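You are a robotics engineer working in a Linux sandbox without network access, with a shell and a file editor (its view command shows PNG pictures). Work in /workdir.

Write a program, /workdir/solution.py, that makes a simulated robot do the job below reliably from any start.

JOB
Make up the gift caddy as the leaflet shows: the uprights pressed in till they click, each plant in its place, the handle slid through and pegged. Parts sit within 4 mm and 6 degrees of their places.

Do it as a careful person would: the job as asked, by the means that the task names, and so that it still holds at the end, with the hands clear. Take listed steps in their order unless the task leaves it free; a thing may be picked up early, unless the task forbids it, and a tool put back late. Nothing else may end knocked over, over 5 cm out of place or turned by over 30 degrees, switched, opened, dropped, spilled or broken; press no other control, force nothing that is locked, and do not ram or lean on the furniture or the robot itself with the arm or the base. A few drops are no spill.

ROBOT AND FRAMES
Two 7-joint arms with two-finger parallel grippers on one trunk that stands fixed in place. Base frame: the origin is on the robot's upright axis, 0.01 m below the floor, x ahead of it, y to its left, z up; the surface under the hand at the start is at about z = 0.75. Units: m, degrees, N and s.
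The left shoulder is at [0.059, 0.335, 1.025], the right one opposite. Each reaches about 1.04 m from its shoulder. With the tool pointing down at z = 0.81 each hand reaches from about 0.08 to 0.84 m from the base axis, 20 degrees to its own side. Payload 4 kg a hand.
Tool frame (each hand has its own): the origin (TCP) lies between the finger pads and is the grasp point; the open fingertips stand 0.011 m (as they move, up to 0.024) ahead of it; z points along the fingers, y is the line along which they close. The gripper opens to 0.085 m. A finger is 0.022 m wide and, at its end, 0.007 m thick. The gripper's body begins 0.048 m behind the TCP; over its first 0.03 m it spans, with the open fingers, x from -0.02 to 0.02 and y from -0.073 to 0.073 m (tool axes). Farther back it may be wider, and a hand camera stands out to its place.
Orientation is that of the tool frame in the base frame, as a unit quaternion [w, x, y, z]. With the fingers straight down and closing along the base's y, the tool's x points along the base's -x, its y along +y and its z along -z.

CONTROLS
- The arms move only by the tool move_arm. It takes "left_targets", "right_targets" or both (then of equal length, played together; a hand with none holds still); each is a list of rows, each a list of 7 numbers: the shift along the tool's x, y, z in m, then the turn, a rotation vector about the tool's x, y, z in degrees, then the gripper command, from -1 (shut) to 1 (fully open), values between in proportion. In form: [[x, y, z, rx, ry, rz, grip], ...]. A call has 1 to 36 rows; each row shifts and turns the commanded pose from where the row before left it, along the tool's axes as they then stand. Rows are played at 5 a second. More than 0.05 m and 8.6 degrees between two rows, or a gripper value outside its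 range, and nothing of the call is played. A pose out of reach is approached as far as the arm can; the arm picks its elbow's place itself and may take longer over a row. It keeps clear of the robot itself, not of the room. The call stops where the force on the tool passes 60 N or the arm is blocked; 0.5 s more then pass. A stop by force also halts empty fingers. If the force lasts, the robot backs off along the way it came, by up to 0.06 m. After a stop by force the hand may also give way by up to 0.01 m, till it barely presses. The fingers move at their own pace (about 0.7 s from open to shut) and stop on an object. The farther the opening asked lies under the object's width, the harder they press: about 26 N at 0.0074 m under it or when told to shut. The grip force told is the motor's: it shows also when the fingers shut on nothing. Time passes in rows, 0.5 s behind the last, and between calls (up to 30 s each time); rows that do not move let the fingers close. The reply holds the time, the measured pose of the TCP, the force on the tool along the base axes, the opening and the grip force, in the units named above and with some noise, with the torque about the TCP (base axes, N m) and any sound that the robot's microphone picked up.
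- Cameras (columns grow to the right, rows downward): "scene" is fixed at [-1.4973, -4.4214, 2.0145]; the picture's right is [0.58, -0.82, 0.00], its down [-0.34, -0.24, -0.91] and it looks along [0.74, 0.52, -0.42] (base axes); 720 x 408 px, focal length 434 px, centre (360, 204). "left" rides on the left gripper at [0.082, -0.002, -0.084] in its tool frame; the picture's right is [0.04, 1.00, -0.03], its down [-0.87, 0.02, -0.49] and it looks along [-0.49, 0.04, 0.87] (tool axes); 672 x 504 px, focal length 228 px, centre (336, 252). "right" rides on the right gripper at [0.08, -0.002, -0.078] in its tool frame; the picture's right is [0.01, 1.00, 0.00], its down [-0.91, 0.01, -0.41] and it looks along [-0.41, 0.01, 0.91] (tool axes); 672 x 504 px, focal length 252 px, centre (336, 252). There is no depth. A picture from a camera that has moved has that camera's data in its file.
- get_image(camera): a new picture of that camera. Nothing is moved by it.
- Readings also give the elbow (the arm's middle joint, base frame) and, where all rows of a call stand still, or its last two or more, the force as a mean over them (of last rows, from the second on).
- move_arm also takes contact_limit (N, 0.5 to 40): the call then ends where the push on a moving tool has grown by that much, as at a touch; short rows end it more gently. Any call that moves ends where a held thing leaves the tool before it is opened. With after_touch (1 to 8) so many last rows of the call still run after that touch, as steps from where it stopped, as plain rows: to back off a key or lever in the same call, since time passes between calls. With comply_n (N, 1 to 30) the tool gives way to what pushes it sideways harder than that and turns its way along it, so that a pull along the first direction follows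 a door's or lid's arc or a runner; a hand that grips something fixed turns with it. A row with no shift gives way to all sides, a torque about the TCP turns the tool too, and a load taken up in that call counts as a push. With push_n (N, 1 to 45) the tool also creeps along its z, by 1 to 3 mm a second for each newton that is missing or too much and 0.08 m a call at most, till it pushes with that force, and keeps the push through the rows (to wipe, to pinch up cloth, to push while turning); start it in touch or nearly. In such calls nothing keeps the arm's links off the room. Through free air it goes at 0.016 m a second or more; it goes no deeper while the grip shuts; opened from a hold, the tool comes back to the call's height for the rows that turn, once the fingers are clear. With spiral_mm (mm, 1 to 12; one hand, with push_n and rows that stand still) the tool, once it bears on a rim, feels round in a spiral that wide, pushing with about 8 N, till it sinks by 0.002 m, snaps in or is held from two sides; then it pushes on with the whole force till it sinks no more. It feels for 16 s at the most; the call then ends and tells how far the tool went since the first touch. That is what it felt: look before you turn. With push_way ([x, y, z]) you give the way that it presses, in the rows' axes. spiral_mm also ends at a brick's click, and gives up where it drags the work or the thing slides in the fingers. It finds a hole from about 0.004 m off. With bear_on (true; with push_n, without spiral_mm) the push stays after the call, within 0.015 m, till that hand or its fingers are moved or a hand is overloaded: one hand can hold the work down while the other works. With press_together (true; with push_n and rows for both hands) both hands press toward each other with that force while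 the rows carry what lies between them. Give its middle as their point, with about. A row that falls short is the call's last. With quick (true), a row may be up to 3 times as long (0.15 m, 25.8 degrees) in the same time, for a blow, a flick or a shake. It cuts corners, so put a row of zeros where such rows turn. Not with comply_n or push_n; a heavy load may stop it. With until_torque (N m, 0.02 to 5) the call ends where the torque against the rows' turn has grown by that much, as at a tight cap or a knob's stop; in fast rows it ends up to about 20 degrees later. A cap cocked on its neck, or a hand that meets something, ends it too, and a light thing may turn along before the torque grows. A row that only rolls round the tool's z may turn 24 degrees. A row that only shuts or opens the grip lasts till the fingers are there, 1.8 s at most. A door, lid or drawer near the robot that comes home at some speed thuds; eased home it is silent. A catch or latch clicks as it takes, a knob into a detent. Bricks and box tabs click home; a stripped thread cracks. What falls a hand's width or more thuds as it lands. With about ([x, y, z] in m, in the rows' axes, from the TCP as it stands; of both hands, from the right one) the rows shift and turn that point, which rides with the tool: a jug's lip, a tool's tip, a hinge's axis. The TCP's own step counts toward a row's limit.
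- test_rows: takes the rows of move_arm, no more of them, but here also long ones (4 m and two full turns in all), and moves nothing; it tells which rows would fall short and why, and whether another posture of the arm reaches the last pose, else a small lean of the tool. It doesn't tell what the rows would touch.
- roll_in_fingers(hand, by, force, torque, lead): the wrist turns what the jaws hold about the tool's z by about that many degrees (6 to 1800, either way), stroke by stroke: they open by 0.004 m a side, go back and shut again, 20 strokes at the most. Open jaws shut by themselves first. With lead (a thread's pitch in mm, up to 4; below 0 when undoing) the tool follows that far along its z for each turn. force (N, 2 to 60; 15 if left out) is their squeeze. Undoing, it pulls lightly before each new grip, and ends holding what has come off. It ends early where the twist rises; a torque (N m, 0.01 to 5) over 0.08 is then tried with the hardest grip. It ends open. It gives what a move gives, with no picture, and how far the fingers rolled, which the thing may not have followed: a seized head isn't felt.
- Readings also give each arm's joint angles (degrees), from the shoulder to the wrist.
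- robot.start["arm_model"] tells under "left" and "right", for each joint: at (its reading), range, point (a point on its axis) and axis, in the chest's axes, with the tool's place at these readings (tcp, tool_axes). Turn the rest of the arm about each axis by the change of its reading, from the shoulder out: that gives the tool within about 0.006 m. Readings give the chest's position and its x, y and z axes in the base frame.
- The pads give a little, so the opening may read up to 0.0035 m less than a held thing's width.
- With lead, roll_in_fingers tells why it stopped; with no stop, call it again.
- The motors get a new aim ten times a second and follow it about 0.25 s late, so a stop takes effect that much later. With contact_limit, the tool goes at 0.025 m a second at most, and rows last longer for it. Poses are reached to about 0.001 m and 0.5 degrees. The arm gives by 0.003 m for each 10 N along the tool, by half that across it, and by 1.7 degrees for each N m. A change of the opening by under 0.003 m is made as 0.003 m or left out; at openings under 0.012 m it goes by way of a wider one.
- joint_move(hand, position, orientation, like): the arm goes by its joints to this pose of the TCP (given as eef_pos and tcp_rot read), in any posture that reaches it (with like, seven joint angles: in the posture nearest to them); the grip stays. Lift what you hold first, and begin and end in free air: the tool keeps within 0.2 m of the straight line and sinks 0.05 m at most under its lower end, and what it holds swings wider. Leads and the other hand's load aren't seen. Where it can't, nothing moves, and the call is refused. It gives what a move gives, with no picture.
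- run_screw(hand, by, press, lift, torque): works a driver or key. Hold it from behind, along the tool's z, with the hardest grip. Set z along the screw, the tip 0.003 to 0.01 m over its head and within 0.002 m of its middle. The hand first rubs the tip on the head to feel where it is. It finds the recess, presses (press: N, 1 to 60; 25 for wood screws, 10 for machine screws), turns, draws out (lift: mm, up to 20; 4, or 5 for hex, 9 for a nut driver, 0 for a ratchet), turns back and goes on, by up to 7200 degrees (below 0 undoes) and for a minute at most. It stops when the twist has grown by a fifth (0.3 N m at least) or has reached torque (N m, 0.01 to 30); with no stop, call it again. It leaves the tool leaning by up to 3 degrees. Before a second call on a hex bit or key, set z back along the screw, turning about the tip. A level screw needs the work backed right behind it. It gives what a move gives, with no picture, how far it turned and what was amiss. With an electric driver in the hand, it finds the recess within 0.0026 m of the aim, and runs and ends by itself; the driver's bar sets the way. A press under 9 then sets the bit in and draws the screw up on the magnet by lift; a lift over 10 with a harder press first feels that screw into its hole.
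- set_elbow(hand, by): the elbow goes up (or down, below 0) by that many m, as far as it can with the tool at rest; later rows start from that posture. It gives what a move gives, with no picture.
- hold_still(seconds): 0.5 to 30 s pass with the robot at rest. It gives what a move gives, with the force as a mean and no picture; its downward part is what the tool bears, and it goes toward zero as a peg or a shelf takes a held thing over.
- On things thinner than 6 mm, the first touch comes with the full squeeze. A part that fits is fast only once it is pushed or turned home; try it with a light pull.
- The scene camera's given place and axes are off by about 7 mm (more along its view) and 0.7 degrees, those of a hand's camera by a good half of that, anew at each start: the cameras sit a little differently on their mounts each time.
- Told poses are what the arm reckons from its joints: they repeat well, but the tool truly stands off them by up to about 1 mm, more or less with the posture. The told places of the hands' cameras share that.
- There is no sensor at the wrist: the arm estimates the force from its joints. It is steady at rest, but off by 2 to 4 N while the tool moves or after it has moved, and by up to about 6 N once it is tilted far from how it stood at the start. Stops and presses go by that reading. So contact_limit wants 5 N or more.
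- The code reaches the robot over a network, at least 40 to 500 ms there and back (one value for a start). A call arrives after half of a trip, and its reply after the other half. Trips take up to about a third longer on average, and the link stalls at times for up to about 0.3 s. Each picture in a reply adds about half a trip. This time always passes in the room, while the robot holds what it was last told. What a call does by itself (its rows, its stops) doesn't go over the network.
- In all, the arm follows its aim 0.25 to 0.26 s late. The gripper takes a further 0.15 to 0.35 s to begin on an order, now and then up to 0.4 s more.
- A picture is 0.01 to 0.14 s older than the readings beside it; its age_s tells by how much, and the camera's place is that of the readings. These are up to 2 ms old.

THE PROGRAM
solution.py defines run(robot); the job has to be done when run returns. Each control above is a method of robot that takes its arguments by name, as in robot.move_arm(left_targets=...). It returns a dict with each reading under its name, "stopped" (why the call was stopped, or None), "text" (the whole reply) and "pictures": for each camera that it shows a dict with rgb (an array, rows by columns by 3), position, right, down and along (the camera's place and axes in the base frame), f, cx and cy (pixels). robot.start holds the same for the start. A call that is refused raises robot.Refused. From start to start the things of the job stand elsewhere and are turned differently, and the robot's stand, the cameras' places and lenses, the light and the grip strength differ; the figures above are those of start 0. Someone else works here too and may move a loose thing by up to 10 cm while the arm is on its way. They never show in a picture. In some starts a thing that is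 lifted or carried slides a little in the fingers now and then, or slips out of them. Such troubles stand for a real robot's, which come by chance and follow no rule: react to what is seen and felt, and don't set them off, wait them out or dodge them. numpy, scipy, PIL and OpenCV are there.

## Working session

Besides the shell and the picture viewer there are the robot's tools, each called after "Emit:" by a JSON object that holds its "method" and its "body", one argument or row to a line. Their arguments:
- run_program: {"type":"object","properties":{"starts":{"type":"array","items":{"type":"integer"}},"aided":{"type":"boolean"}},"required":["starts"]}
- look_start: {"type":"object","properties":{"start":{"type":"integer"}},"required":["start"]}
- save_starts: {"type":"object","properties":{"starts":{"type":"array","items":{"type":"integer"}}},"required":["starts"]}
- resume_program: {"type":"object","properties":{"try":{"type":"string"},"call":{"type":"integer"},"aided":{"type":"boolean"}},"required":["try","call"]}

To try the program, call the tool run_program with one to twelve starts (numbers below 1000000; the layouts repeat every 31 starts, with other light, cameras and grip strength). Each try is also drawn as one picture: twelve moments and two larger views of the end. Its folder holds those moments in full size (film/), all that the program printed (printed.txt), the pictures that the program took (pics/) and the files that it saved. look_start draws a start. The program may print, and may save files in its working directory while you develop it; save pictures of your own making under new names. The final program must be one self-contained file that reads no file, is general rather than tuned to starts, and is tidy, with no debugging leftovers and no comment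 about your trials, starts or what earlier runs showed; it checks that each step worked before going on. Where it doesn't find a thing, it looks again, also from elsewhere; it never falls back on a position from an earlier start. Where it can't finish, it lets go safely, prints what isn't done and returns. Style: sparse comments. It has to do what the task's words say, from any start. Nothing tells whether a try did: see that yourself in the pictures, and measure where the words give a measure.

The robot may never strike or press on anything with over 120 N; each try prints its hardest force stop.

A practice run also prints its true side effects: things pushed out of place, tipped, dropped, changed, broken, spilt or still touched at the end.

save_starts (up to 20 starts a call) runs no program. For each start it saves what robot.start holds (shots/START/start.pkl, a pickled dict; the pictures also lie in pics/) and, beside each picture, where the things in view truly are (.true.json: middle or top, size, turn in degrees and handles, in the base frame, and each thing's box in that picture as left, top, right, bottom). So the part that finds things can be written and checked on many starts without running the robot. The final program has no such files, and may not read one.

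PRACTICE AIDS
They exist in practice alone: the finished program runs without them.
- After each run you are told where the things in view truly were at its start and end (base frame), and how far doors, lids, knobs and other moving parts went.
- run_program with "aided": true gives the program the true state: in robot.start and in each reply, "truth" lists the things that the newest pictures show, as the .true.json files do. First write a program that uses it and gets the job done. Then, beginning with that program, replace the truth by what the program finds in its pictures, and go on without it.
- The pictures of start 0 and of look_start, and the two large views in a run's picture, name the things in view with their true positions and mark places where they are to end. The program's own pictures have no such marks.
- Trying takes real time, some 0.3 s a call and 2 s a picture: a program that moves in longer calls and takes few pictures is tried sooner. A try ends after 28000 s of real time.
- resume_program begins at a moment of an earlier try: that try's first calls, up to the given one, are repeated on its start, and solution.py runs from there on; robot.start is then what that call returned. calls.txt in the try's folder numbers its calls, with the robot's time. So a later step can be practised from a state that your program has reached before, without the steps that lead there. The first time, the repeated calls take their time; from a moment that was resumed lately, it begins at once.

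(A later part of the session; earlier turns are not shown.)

```bash
cd /workdir; ls dev runs | head -100; wc -l dev/p*.py; cat runs/018_start1/log.txt
```

```text
dev:
ba.py
build.sh
debug.py
draw.py
e1.py
e2.py
e3.py
e4.py
e5.py
e6.py
e7.py
e8.py
load.py
m2.py
meas.py
mont.py
p1_geom.py
p2_vision.py
p2b_parts.py
p3_arm.py
p4_scene.py
p5_plan.py
p6_job.py
par.sh
show.py
t1.py
t_cal.py
t_col.py
t_find.py
t_find2.py
t_fing.py
t_fing2.py
t_fing3.py
t_mask.py
t_plan.py
t_scene.py
t_sift.py
t_slice.py
tab.py
tab.txt
x_base.py

runs:
002_start1
004_start0
005_start0
006_start0
007_start0
008_start0
009_start0
010_start0
011_start0
012_start0
013_start1
013_start10
013_start11
013_start12
013_start2
013_start3
013_start4
013_start5
013_start6
013_start7
013_start8
013_start9
014_start13
014_start14
014_start15
014_start16
014_start17
014_start18
014_start19
014_start31
015_start1
015_start8
016_start1
017_start1
018_start1
018_start8
  276 dev/p1_geom.py
  114 dev/p2_vision.py
  312 dev/p2b_parts.py
  173 dev/p3_arm.py
  178 dev/p4_scene.py
  166 dev/p5_plan.py
  325 dev/p6_job.py
 1544 total
46 83 PLAN right upright [523.4 -450.2] w12 lean 0 short 0 worth 6.4 seat [-113.3 0.0 5.5]
50 119 refit upright q1.00 d [-1.2 0.3 -0.0] [0.1 0.3 0.1] err [-1.3 -0.0 0.6] tilt 0
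53 122 refit upright q1.00 d [0.5 -0.1 0.0] [-0.0 0.0 0.1] err [-0.7 -0.1 0.7] tilt 0
55 127 grip 0.012 0.01183 33
60 134 refit caddy q0.97 d [-0.3 0.3 0.3] [0.0 0.0 0.0] err [-0.1 0.6 1.0] tilt 0
63 141 watch left [47.0 177.4 138.6]
63 141 refit caddy q0.96 d [0.4 0.2 -0.3] [-0.0 0.0 -0.2] err [0.3 0.8 0.6] tilt 0
63 141 in hand upright q0.86 d [1.0 0.2 0.2] [-0.0 -0.5 0.3] err [0.0 0.2 0.1] tilt 0
63 141 miss [-0.6 0.5] 100.2
67 146 poise 4 [-0.0 -0.0 -0.9]
70 146 refit caddy q0.92 d [-0.2 -0.0 0.1] [-0.0 0.0 -0.0] err [0.1 0.8 0.8] tilt 0
70 146 in hand upright q0.90 d [0.1 -0.0 -0.5] [-0.1 -0.0 -0.3] err [-0.1 0.4 -0.5] tilt 0
70 146 miss [-0.3 0.2] 38.48
71 150 down True 1.778 [2.1 0.9 1.3]
78 160 push 15 None [-0.3 0.5 16.0] [] [1.6 1.7 -0.4]
79 162  * move_arm None snap
79 162 push 25 None [-3.9 -0.4 24.9] ['snap'] [0.8 0.7 -1.6]
83 165 refit caddy q0.97 d [0.4 -0.1 0.1] [-0.0 0.0 -0.0] err [0.5 0.7 0.9] tilt 0
83 165 seated upright q0.85 d [0.1 -0.0 0.9] [0.1 -0.1 0.0] err [0.2 0.0 -0.0] tilt 0
83 165 PLAN right upright [506.4 -512.0] w12 lean 0 short 0 worth 6.7 seat [113.3 0.0 5.5]
87 173 refit upright q1.00 d [-1.0 0.1 -0.0] [0.1 0.3 -0.4] err [-0.2 0.1 0.4] tilt 0
90 176 refit upright q0.95 d [-0.6 0.6 -0.0] [0.1 0.2 0.1] err [-0.6 0.4 0.4] tilt 0
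92 181 grip 0.012 0.01183 32.8
97 187 refit caddy q0.95 d [-0.6 -0.5 0.3] [-0.0 0.0 0.1] err [-0.1 0.1 1.1] tilt 0
102 198 watch left [-62.9 205.1 82.0]
102 198 refit caddy q0.78 d [0.5 0.4 -0.5] [0.0 -0.0 0.3] err [0.3 0.5 0.6] tilt 0
102 198 in hand upright q0.91 d [2.2 0.8 0.6] [0.1 -0.5 -0.0] err [0.3 0.7 0.2] tilt 0
102 198 miss [-1.8 -0.8] 101.1
106 203 poise 4 [1.6 -0.1 -0.1]
109 204 refit caddy q0.84 d [0.1 0.0 0.2] [0.0 -0.0 -0.1] err [0.4 0.6 0.8] tilt 0
109 204 in hand upright q0.88 d [-0.0 -0.2 -0.5] [0.1 0.1 -0.1] err [0.3 0.4 -0.5] tilt 0
109 204 miss [-1.6 0.4] 39.23
113 208 poise 4 [0.6 -0.4 -0.1]
116 209 refit caddy q0.81 d [-0.2 0.1 0.0] [0.0 -0.0 0.0] err [0.3 0.6 0.8] tilt 0
116 209 in hand upright q0.82 d [-0.1 0.0 -0.0] [-0.0 0.0 0.0] err [-0.1 0.0 -0.2] tilt 1
116 209 miss [-0.5 0.6] 39.58
120 213 poise 4 [1.3 -1.2 1.0]
123 214 refit caddy q0.78 d [-0.0 -0.2 -0.2] [0.0 -0.0 0.1] err [0.2 0.4 0.6] tilt 0
123 214 in hand upright q0.85 d [-0.0 -0.7 -1.0] [-0.1 0.1 0.0] err [0.9 -0.1 -1.0] tilt 1
123 214 miss [-1.2 1.7] 39.92
124 217 down True 0.4246 [-1.4 1.0 1.0]
131 228 push 15 None [0.1 -0.6 14.8] [] [1.1 0.7 -0.5]
132 229  * move_arm None snap
132 229 push 25 None [-2.6 -1.2 24.6] ['snap'] [0.7 0.6 -1.6]
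136 232 refit caddy q0.78 d [-0.1 -0.3 0.2] [0.0 -0.0 -0.0] err [0.2 0.1 0.8] tilt 0
136 232 seated upright q0.79 d [0.9 -0.1 0.7] [0.0 -0.0 -0.0] err [0.7 0.4 -0.0] tilt 0
136 232 PLAN right white heather [698.6 143.5] w53 lean 36 short 0 worth 6.0 seat [-68.0 44.0 4.0]
142 247 refit white heather q0.00 d [0.0 0.0 0.0] [0.0 0.0 0.0] err [0.6 1.5 -0.1] tilt 0
145 249 refit white heather q0.00 d [0.0 0.0 0.0] [0.0 0.0 0.0] err [0.6 1.5 -0.1] tilt 0
148 256  * move_arm stopped in row 2 (right hand): the held thing left the tool; the commanded pose is now the measured one None
150 258 grip 0.0444 0.05224 18.8
156 267 refit caddy q0.95 d [-0.1 -1.5 -0.0] [-0.0 -0.0 -0.2] err [0.0 -1.4 0.8] tilt 0
160 277 watch left [-167.6 -63.9 15.4]
160 277 refit caddy q0.91 d [0.1 0.9 -0.1] [-0.0 -0.0 -0.0] err [0.1 -0.5 0.7] tilt 0
160 277 in hand white heather q0.80 d [-0.3 -4.0 0.2] [0.1 0.4 0.3] err [3.1 0.1 -0.1] tilt 0
160 277 miss [0.7 3.7] 150.2
162 281 poise 2 [0.0 0.2 0.0]
163 284 down True 1.922 [1.3 3.4 1.8]
169 290 refit caddy q0.85 d [0.2 0.0 -0.3] [-0.0 -0.0 0.1] err [0.4 -0.5 0.4] tilt 0
169 290 seated white heather q0.70 d [0.7 -0.1 1.5] [0.0 0.0 0.0] err [2.2 0.9 -0.1] tilt 0
169 290 PLAN right purple heather [439.4 10.9] w53 lean 0 short 0 worth 6.7 seat [68.0 44.0 4.0]
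175 304 refit purple heather q1.00 d [-0.8 -1.4 0.0] [0.0 -0.0 0.0] err [-1.4 -1.5 0.6] tilt 0
178 307 refit purple heather q0.64 d [-0.3 -3.8 0.0] [0.0 0.0 -0.0] err [-1.0 -3.9 0.6] tilt 0
182 315 grip 0.0497 0.05224 17.9
188 323 refit caddy q0.87 d [-0.4 0.2 0.4] [0.0 0.0 -0.0] err [-0.0 -0.3 0.8] tilt 0
189 323 travel refused: it found no way there; nothing moved
194 342 watch left [-81.5 101.8 49.9]
194 342 refit caddy q0.83 d [0.3 0.1 0.4] [0.0 0.0 0.1] err [0.3 -0.2 1.2] tilt 0
194 342 in hand purple heather q0.79 d [1.7 -0.1 0.5] [-0.5 -0.4 0.0] err [0.6 0.3 1.5] tilt 1
194 342 miss [-1.1 0.1] 149.5
198 348 poise 4 [0.8 -1.0 -0.3]
199 351 down True 5.692 [0.6 0.6 1.3]
205 358 refit caddy q0.77 d [-0.0 -0.2 -0.0] [0.0 -0.0 -0.1] err [0.2 -0.4 1.1] tilt 0
205 358 seated purple heather q0.88 d [0.5 0.1 0.4] [-0.0 0.0 -0.0] err [-0.8 0.3 -0.7] tilt 0
205 358 PLAN right red cyclamen [604.6 -5.9] w53 lean 0 short 0 worth 6.7 seat [0.0 44.0 4.0]
211 374 refit red cyclamen q0.93 d [1.6 -2.6 0.0] [0.0 0.0 -0.0] err [2.2 -2.5 0.1] tilt 0
214 376 refit red cyclamen q0.97 d [-1.1 -0.2 0.0] [-0.0 -0.0 0.0] err [-0.5 -0.1 0.1] tilt 0
219 386 grip 0.046 0.05224 18.9
225 393 refit caddy q0.89 d [-0.1 -0.2 0.0] [0.0 0.0 0.0] err [0.1 -0.6 1.1] tilt 0
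225 393 travel no free way
225 393 travel no free way
225 393 travel no free way
225 393 travel no free way
225 393 TROUBLE the left hand didn't get through: no free way
225 393 travel no free way
225 393 travel no free way
225 393 travel no free way
225 393 travel no free way
225 393 TROUBLE the left hand didn't get through: no free way
225 393 travel no free way
225 393 travel no free way
225 393 travel no free way
225 393 travel no free way
225 393 TROUBLE the left hand didn't get through: no free way
230 438 watch left [-139.3 113.9 15.1]
230 438 refit caddy q0.84 d [0.2 0.3 0.0] [0.0 -0.0 0.1] err [0.3 -0.4 1.2] tilt 0
230 438 in hand red cyclamen q0.84 d [1.2 -0.3 1.1] [-0.8 -1.7 -0.1] err [-0.6 0.4 0.8] tilt 2
230 438 miss [-0.7 0.7] 150.5
234 443 poise 4 [0.2 0.2 -1.0]
235 446 down True 2.378 [0.5 -0.6 1.2]
241 452 refit caddy q0.88 d [-0.1 0.3 0.2] [0.0 0.0 0.0] err [0.2 -0.0 1.3] tilt 0
241 452 seated red cyclamen q0.88 d [0.5 1.3 -1.0] [-0.0 0.0 -0.0] err [0.9 1.9 -2.5] tilt 0
241 452 PLAN left white heather [808.1 126.3] w53 lean 36 short 0 worth 5.9 seat [68.0 -44.0 4.0]
246 466 refit white heather q0.00 d [0.0 0.0 0.0] [0.0 0.0 0.0] err [1.1 1.3 -0.2] tilt 0
249 468 refit white heather q0.00 d [0.0 0.0 0.0] [0.0 0.0 0.0] err [1.1 1.3 -0.2] tilt 0
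252 475 grip 0.0524 0.05224 19.4
258 484 refit caddy q0.94 d [0.8 -0.2 0.0] [0.0 0.0 -0.3] err [0.9 -0.2 1.3] tilt 0
261 490 watch right [-87.0 -157.1 15.7]
261 490 refit caddy q0.87 d [-0.6 -0.5 -0.5] [-0.0 -0.0 0.1] err [0.3 -0.7 0.8] tilt 0
261 490 in hand white heather q0.93 d [0.7 1.4 0.4] [0.9 -0.0 0.4] err [0.8 2.1 0.6] tilt 1
261 490 miss [-0.6 -2.0] 150.7
265 495 poise 4 [0.6 0.1 -0.1]
266 498 down False 1.96 [0.9 2.0 6.0]
272 504 refit caddy q0.91 d [0.0 0.6 -0.3] [-0.0 -0.0 -0.0] err [0.3 -0.1 0.5] tilt 0
272 504 seated white heather q0.00 d [0.0 0.0 0.0] [0.0 0.0 0.0] err [1.0 2.6 -1.4] tilt 0
272 504 PLAN right purple heather [748.9 -31.7] w53 lean 24 short 0 worth 6.1 seat [-68.0 -44.0 4.0]
278 519 refit purple heather q0.00 d [0.0 0.0 0.0] [0.0 0.0 0.0] err [0.9 0.3 0.6] tilt 0
281 521 refit purple heather q0.00 d [0.0 0.0 0.0] [0.0 0.0 0.0] err [0.9 0.3 0.6] tilt 0
285 530 grip 0.0467 0.05224 16.7
286 531  * move_arm stopped in row 4 (right hand): the held thing left the tool; the commanded pose is now the measured one None
286 531 TROUBLE lifting: stopped in row 4 (right hand): the held thing left the tool; the commanded pose is now the measured one
286 531 END cpu 118.2 11111001000
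```

```bash
cd /workdir/dev; cat p1_geom.py p2_vision.py
```

```text
"""Makes up the gift caddy: uprights, plants, handle bar and pegs."""
import itertools
from copy import copy
from functools import cached_property, lru_cache

import cv2
import numpy as np
from scipy.sparse.csgraph import dijkstra
from scipy.spatial.transform import Rotation

HANDS = ("left", "right")
SIDE = {"left": 1, "right": -1}
OTHER = {"left": "right", "right": "left"}
X, Y, Z = np.eye(3)
OPEN = 0.085


# ---------------------------------------------------------------- geometry

def unit(v):
    v = np.asarray(v, float)
    return v / (np.linalg.norm(v, axis=-1, keepdims=True) + 1e-12)


def dist(a, b=0.0):
    return float(np.linalg.norm(np.subtract(a, b)))


def turn(axis, degrees):
    return Rotation.from_rotvec(np.multiply(axis, degrees), degrees=True).as_matrix()


def rotvec(R):
    return Rotation.from_matrix(R).as_rotvec(degrees=True)


def frame(p=(0, 0, 0), R=np.eye(3)):
    T = np.eye(4)
    T[:3, :3], T[:3, 3] = R, p
    return T


def inv(T):
    return frame(-T[:3, :3].T @ T[:3, 3], T[:3, :3].T)


def carry(T, points):
    return np.asarray(points) @ T[:3, :3].T + T[:3, 3]


def shifted(T, by):
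    return T + np.einsum("...i,j->...ij", np.pad(by, [(0, 0)] * (np.ndim(by) - 1) + [(0, 1)]), (0, 0, 0, 1))


def heading(v):
    return float(np.degrees(np.arctan2(v[1], v[0])))


def level(degrees):
    return turn(Z, degrees)[:, 0]


def angle(a, b):
    return np.degrees(np.arccos(np.clip(np.sum(unit(a) * unit(b), -1), -1, 1)))


def swing(a, b):
    """The least rotation that takes direction a to b."""
    axis = np.cross(a, b)
    return turn(unit(axis) if dist(axis) > 1e-9 else unit(np.cross(a, (0.3, 0.5, 0.8))), angle(a, b))


def tool_down(yaw, pitch=0.0):
    return turn(Z, yaw) @ turn(Y, -pitch) @ np.diag([-1.0, 1.0, -1.0])


class Solid:
    """A union of rounded boxes and of drums (cylinders about their z)."""

    def __init__(self, centre, axes, half, radius, drum=None):
        self.centre, self.axes = np.reshape(centre, (-1, 3)), np.reshape(axes, (-1, 3, 3))
        self.half, self.radius = np.reshape(half, (-1, 3)), np.reshape(radius, -1)
        self.drum = np.zeros(len(self.radius), bool) if drum is None else np.reshape(drum, -1)

    def __add__(self, other):
        return Solid(*(np.concatenate([a, b]) for a, b in zip(vars(self).values(), vars(other).values())))

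    def at(self, T, scale=1.0):
        return Solid(carry(T, self.centre * scale), T[:3, :3] @ self.axes, self.half * scale, self.radius * scale, self.drum)

    def each(self):
        return zip(*vars(self).values())

    def distance(self, points, beyond=0.1):
        flat = np.reshape(points, (-1, 3))
        best = np.full(len(flat), beyond)
        for c, R, h, r, drum in self.each():
            span = np.abs(R) @ h + r + beyond
            near = np.flatnonzero(np.abs(flat[:, 2] - c[2]) < span[2])
            near = near[(np.abs(flat[near, 0] - c[0]) < span[0]) & (np.abs(flat[near, 1] - c[1]) < span[1])]
            q = np.abs((flat[near] - c) @ R)
            q = np.c_[np.hypot(q[:, 0], q[:, 1]), q[:, 2]] - h[1:] if drum else q - h
            d = np.sqrt((np.maximum(q, 0) ** 2).sum(1)) + np.minimum(q.max(1, initial=-1), 0) - r
            best[near] = np.minimum(best[near], d)
        return best.reshape(np.shape(points)[:-1])

    def hides(self, eye, points, pad=0.0):
        rays = np.reshape(points, (-1, 3)) - eye
        hidden = np.zeros(len(rays), bool)
        for c, R, h, r, drum in self.each():
            o, d = (eye - c) @ R, rays @ R + 1e-12
            a, b = (-h - r - pad - o) / d, (h + r + pad - o) / d
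            enter, leave = np.minimum(a, b).max(1), np.maximum(a, b).min(1)
            hit = (enter < leave) & (enter > 0) & (enter < 1)
            if drum or not h[:2].any():
                t = np.clip(-(d[:, :2] @ o[:2]) / (d[:, :2] ** 2).sum(1), enter, np.minimum(leave, 1))
                hit &= np.linalg.norm(o[:2] + t[:, None] * d[:, :2], axis=1) < h[0] + r + pad
            hidden |= hit
        return hidden.reshape(np.shape(points)[:-1])

    def balls(self, step=0.012):
        """Points along the edges, each with its part's radius."""
        points, radii = [], []
        for c, R, h, r, drum in self.each():
            ticks = [np.linspace(-e, e, int(np.ceil(2 * e / max(step, 0.6 * r))) + 1) for e in h]
            grid = np.array(list(itertools.product(*ticks)))
            grid = grid[(np.abs(grid) >= h - 1e-9).sum(1) >= 2]
            if drum:
                grid[:, :2] = unit(grid[:, :2]) * h[0]
            points.append(grid @ R.T + c)
            radii.append(np.full(len(grid), r))
        return np.concatenate(points), np.concatenate(radii)


NOTHING = Solid([], [], [], [])


def box(low, high, radius=0.0):
    low, high = np.array(low, float), np.array(high, float)
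    return Solid((low + high) / 2, np.eye(3), np.abs(high - low) / 2, radius)


def rod(a, b, radius):
    return Solid(np.add(a, b) / 2, swing(Z, np.subtract(b, a)), (0, 0, dist(a, b) / 2), radius)


def drum(radius, low, high):
    return Solid((0, 0, (low + high) / 2), np.eye(3), (radius, radius, (high - low) / 2), 0.0, True)


def union(solids):
    return sum(solids, NOTHING)


# ---------------------------------------------------------------- the robot's shape and reach

def fingertip(width):
    return float(np.interp(width, [0, 0.03, 0.05, 0.064, 0.075, 0.085], [0.024, 0.0235, 0.021, 0.018, 0.015, 0.011]))


@lru_cache(None)
def fingers(mm):
    w, tip = mm / 2000, fingertip(mm / 1000)
    joint = np.array([np.interp(mm, [0, 30, 64, 85], v) for v in
                      ([0.054, 0.058, 0.062, 0.064], [-0.062, -0.070, -0.082, -0.090])])
    parts = [box((-0.02, -0.031, -0.095), (0.02, 0.031, -0.048))]
    for s in (1, -1):
        def link(a, b, half_x, half_y):
            a, b = np.array([0, s * a[0], a[1]]), np.array([0, s * b[0], b[1]])
            z = unit(b - a)
            return Solid((a + b) / 2, np.c_[X, np.cross(z, X), z], (half_x, half_y, dist(a, b) / 2 + 0.006), 0.0)
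        parts += [box((-0.011, s * w, tip - 0.006), (0.011, s * (w + 0.0075), tip)),
                  box((-0.011, s * w, tip - 0.04), (0.011, s * (w + 0.012), tip - 0.006)),
                  link((w + 0.024, tip - 0.049), joint, 0.0135, 0.007),
                  link((w + 0.009, tip - 0.044), (0.0127, -0.083), 0.0195, 0.006)]
    return union(parts)


HAND_BODY = rod((0, 0, -0.122), (0, 0, -0.27), 0.039)
HAND_CAMERAS = (box((0.07, -0.014, -0.11), (0.092, 0.014, -0.086), 0.01) + rod((0.04, 0, -0.12), (0.07, 0, -0.11), 0.01)
                + box((0.04, -0.036, -0.158), (0.068, 0.036, -0.138), 0.011))


@lru_cache(None)
def hand_balls(mm, step=0.012):
    return (fingers(mm) + HAND_BODY + HAND_CAMERAS + rod((0, 0, -0.3), (0, 0, -0.32), 0.056)).balls(step)


def hand_solid(width):
    return fingers(round(width * 1000)) + HAND_BODY


UPPER_ARM, FOREARM, WRIST_TO_TCP = 0.420, 0.3135, 0.3095
JOINT_LOW = np.array([-175, -126, -175, 12, -175, -117, -175.0])
JOINT_HIGH = np.array([175, 126, 175, 145, 175, 117, 175.0])
FLANGE = np.diag([-1.0, -1.0, 1.0])


def zyz(a, b, c):
    angles = np.stack(np.broadcast_arrays(a, b, c), -1)
    return Rotation.from_euler("ZYZ", angles.reshape(-1, 3), degrees=True).as_matrix().reshape(angles.shape + (3,))


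def zyz_angles(R, branch):
    a = np.arctan2(branch * R[..., 1, 2], branch * R[..., 0, 2])
    c = np.arctan2(branch * R[..., 2, 1], -branch * R[..., 2, 0])
    return np.degrees(a), branch * np.degrees(np.arccos(np.clip(R[..., 2, 2], -1, 1))), np.degrees(c)


class Chain:
    """An arm as a ball shoulder, an elbow and a ball wrist. A style is (elbow swivel, shoulder branch, wrist branch)."""
    STYLES = np.array(list(itertools.product((-35, -20, -5, 10, 25, 40, 55, 70), (1, -1), (1, -1))), float)

    def __init__(self, side, shoulder):
        self.side, self.shoulder = side, shoulder

    def forward(self, q):
        """Tool poses, elbows and wrists."""
        q, s = np.moveaxis(np.asarray(q, float), -1, 0), self.side
        upper = zyz(-s * q[0], q[1], s * q[2])
        fore = upper @ zyz(0.0, q[3], 0.0)
        R = fore @ zyz(s * q[4], q[5], s * q[6]) @ FLANGE
        elbow = self.shoulder + UPPER_ARM * upper[..., 2]
        wrist = elbow + FOREARM * fore[..., 2]
        T = np.zeros(R.shape[:-2] + (4, 4))
        T[..., :3, :3], T[..., :3, 3], T[..., 3, 3] = R, wrist + WRIST_TO_TCP * R[..., 2], 1
        return T, elbow, wrist

    def inverse(self, T, style):
        """Joint angles; the elbow's is zero where the pose is out of reach."""
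        reach = T[..., :3, 3] - WRIST_TO_TCP * T[..., :3, 2] - self.shoulder
        d = np.clip(np.linalg.norm(reach, axis=-1, keepdims=True), 0.12, UPPER_ARM + FOREARM - 1e-6)
        u, swivel = unit(reach), np.radians(style[..., :1])
        up = unit(Z - u * u[..., 2:])
        out = np.cos(swivel) * up + np.sin(swivel) * self.side * np.cross(up, u)
        along = (UPPER_ARM ** 2 - FOREARM ** 2 + d ** 2) / (2 * d)
        z = (u * along + out * np.sqrt(np.maximum(UPPER_ARM ** 2 - along ** 2, 0))) / UPPER_ARM
        y = np.cross(out, u)
        upper = np.stack([np.cross(y, z), y, z], -1)
        j4 = np.degrees(np.arccos((d[..., 0] ** 2 - UPPER_ARM ** 2 - FOREARM ** 2) / (2 * UPPER_ARM * FOREARM)))
        j1, j2, j3 = zyz_angles(upper, style[..., 1])
        fore = upper @ zyz(0.0, j4, 0.0)
        j5, j6, j7 = zyz_angles(np.swapaxes(fore, -1, -2) @ T[..., :3, :3] @ FLANGE, style[..., 2])
        s = self.side
        return np.stack(np.broadcast_arrays(-s * j1, j2, s * j3, j4, s * j5, j6, s * j7), -1)

    def ease(self, q):
        """1 for a posture well clear of the joints' ends and of lock-ups, below 0 for one that won't do."""
        room = (np.minimum(q - JOINT_LOW, JOINT_HIGH - q) - (10, 5, 10, 6, 10, 4, 10)) / (25, 20, 25, 20, 25, 12, 25)
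        locks = (np.abs(q[..., [1, 5]]) - 10) / 14
        return np.minimum(np.minimum(room.min(-1), locks.min(-1)), 1.0)

    def styles(self, ways):
        """For each way (a row of poses) and each style: the joint angles at its start, and what that stance is worth."""
        q = self.inverse(ways[:, None], self.STYLES[:, None])
        ease = self.ease(q).min(2)
        ease[np.abs(np.diff(q, axis=2)).max((2, 3), initial=0) > 60] = -1
        worth = ease - np.abs(self.STYLES[:, 0] - 10) / 120 - np.abs(q[:, :, 0, [0, 2, 4]]).sum(2) / 700
        return q[:, :, 0], np.where(ease > 0, worth, -np.inf)

    def balls(self, elbow, wrist):
        t = np.linspace(0, 1, 7)[:, None]
        elbow, wrist = elbow[..., None, :], wrist[..., None, :]
        points = np.concatenate([wrist + t * (elbow - wrist), elbow + t[1:5] * (self.shoulder - elbow)], axis=-2)
        return points, np.full(11, 0.056)


def blend(A, B, step=0.04, degrees=7.0):
    """Poses on the straight way from A (left out) to B."""
    spin = rotvec(A[:3, :3].T @ B[:3, :3])
    n = int(max(dist(A[:3, 3], B[:3, 3]) / step, dist(spin) / degrees)) + 1
    t = np.arange(1, n + 1)[:, None] / n
    poses = np.tile(np.eye(4), (n, 1, 1))
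    poses[:, :3, :3] = A[:3, :3] @ Rotation.from_rotvec(t * spin, degrees=True).as_matrix()
    poses[:, :3, 3] = A[:3, 3] + t * (B[:3, 3] - A[:3, 3])
    return poses


# ---------------------------------------------------------------- pictures

class Lens:
    """What is learnt about a hand camera: the error of its mount, its colour cast and the bench's brightness."""

    def __init__(self):
        self.correction, self.cast = np.eye(4), np.zeros(3, np.float32)


def ramp(x, low, high):
    return np.clip((x - low) / (high - low), 0, 1).astype(np.float32)


def tones(rgb):
    """Redness and blueness against green, and brightness, all as logarithms."""
    c = np.log(rgb.astype(np.float32) + 4)
    return np.stack([c[..., 0] - c[..., 1], c[..., 2] - c[..., 1], c.mean(-1)], -1)


class View:
    """A picture with its camera. `blind` is what of the robot may stand in its way."""

    def __init__(self, lens, picture, told, tool, blind):
        self.lens, self.told, self.tool, self.blind = lens, told, tool, blind
        self.rgb = np.asarray(picture["rgb"], np.uint8)
        self.f, self.centre = float(picture["f"]), np.array([picture["cx"], picture["cy"]]) - 0.5
        self.size = np.array(self.rgb.shape[1::-1])

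    @property
    def camera(self):
        return self.told @ self.lens.correction

    @property
    def eye(self):
        return self.camera[:3, 3]

    def project(self, points):
        q = carry(inv(self.camera), points)
        return np.where(q[..., 2:] > 0.02, q[..., :2] / np.maximum(q[..., 2:], 0.02) * self.f + self.centre, -999.0)

    def rays(self, pixels):
        flat = (pixels - self.centre) / self.f
        return unit(np.concatenate([flat, np.ones_like(flat[..., :1])], -1)) @ self.camera[:3, :3].T

    def on_level(self, pixels, z):
        rays = self.rays(pixels)
        return self.eye + rays * (z - self.eye[2]) / np.minimum(rays[..., 2:], -1e-3)

    def framed(self, pixels, margin=3):
        return ((pixels > margin) & (pixels < self.size - 1 - margin)).all(-1)

    @cached_property
    def clear(self):
        """1 where the robot is not in the picture."""
        u, v = np.meshgrid(*(np.arange(1.5, n, 4) for n in self.size))
        free = ~self.blind.hides(self.eye, self.on_level(np.stack([u, v], -1), 0.7), 0.002)
        return cv2.erode(cv2.resize(free.astype(np.float32), tuple(self.size)), np.ones((3, 3)))

    @cached_property
    def smooth(self):
        return cv2.GaussianBlur(self.rgb.astype(np.float32), (0, 0), 0.7)

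    @cached_property
    def masks(self):
        """How much each pixel looks like each kind of stuff, from 0 to 1."""
        a, b, light = np.moveaxis(tones(self.smooth) - self.lens.cast, -1, 0)
        gloom = cv2.morphologyEx(light, cv2.MORPH_OPEN, np.ones((7, 7)))
        lit = ramp(light, -1.2, -0.9)
        red = ramp(a, 0.38, 0.55) * ramp(a - b, 0.25, 0.4) * lit
        wood = ramp(a - b, 0.1, 0.2) * ramp(a, -0.05, 0.03) * lit * (1 - red)
        green = ramp(-a, 0.06, 0.13) * ramp(-b, -0.03, 0.03) * ramp(gloom, -1.1, -0.8)
        bench = ramp(b - a, 0.08, 0.16) * ramp(b, -0.03, 0.03) * ramp(gloom, -0.65, -0.4)
        pale = ramp(np.hypot(a, b), 0.13, 0.08) * ramp(gloom, -0.4, -0.2)
        bloom = ramp(a, 0.15, 0.3) * ramp(b, -0.02, 0.1)
        plant = np.maximum(ramp(gloom, -0.45, -0.7) * (1 - wood) * (1 - green), np.maximum(red, bloom))
        return dict(red=red, wood=wood, green=green, bench=bench, pale=pale, plant=plant, paper=pale * ramp(light, 0.15, 0.35))


def sample(image, pixels):
    flat = np.reshape(pixels, (-1, 2)).astype(np.float32)
    maps = np.pad(flat, ((0, 1024 - len(flat) % 1024), (0, 0))).reshape(-1, 1024, 2)
    values = cv2.remap(image, maps, None, cv2.INTER_LINEAR).reshape((-1,) + image.shape[2:])
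    return values[:len(flat)].reshape(np.shape(pixels)[:-1] + image.shape[2:])


def ground(low, high, step, z):
    """A grid of points on a level; x runs down its rows."""
    x, y = np.meshgrid(np.arange(low[0], high[0], step), np.arange(low[1], high[1], step), indexing="ij")
    return np.stack([x, y, np.full_like(x, z)], -1)


def crossing(eyes, rays):
    """The points nearest to bundles of rays (axis -2 runs over a bundle)."""
    across = np.eye(3) - rays[..., :, None] * rays[..., None, :]
    return np.linalg.solve(across.sum(-3) + 1e-9 * np.eye(3), (across @ eyes[..., None]).sum(-3))[..., 0]


BENCH, WALL = ((0.28, -0.85), (0.96, 0.58)), 1.04


def balance(views, table):
    """Finds each camera's cast from the palest things, and its brightness from the bench."""
    for lens in dict.fromkeys(v.lens for v in views):
        own = [v for v in views if v.lens is lens]
        pixels = np.concatenate([cv2.blur(v.rgb, (3, 3))[::4, ::4].reshape(-1, 3) for v in own])
        pale = tones(pixels[pixels.max(1) < 250])
        pale = pale[pale[:, 2] > np.percentile(pale[:, 2], 93)]
        grid = ground((0.42, -0.65), (0.8, 0.4), 0.01, table)
        bench = np.concatenate([sample(v.rgb, v.project(grid))[sample(v.clear, v.project(grid)) > 0.9] for v in own])
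        bench = tones(bench) - np.median(pale, 0) * (1, 1, 0)
        blue = bench[:, 1] - bench[:, 0] >= np.percentile(bench[:, 1] - bench[:, 0], 55)
        lens.cast = np.r_[np.median(pale, 0)[:2], np.median(bench[blue, 2])].astype(np.float32)
```

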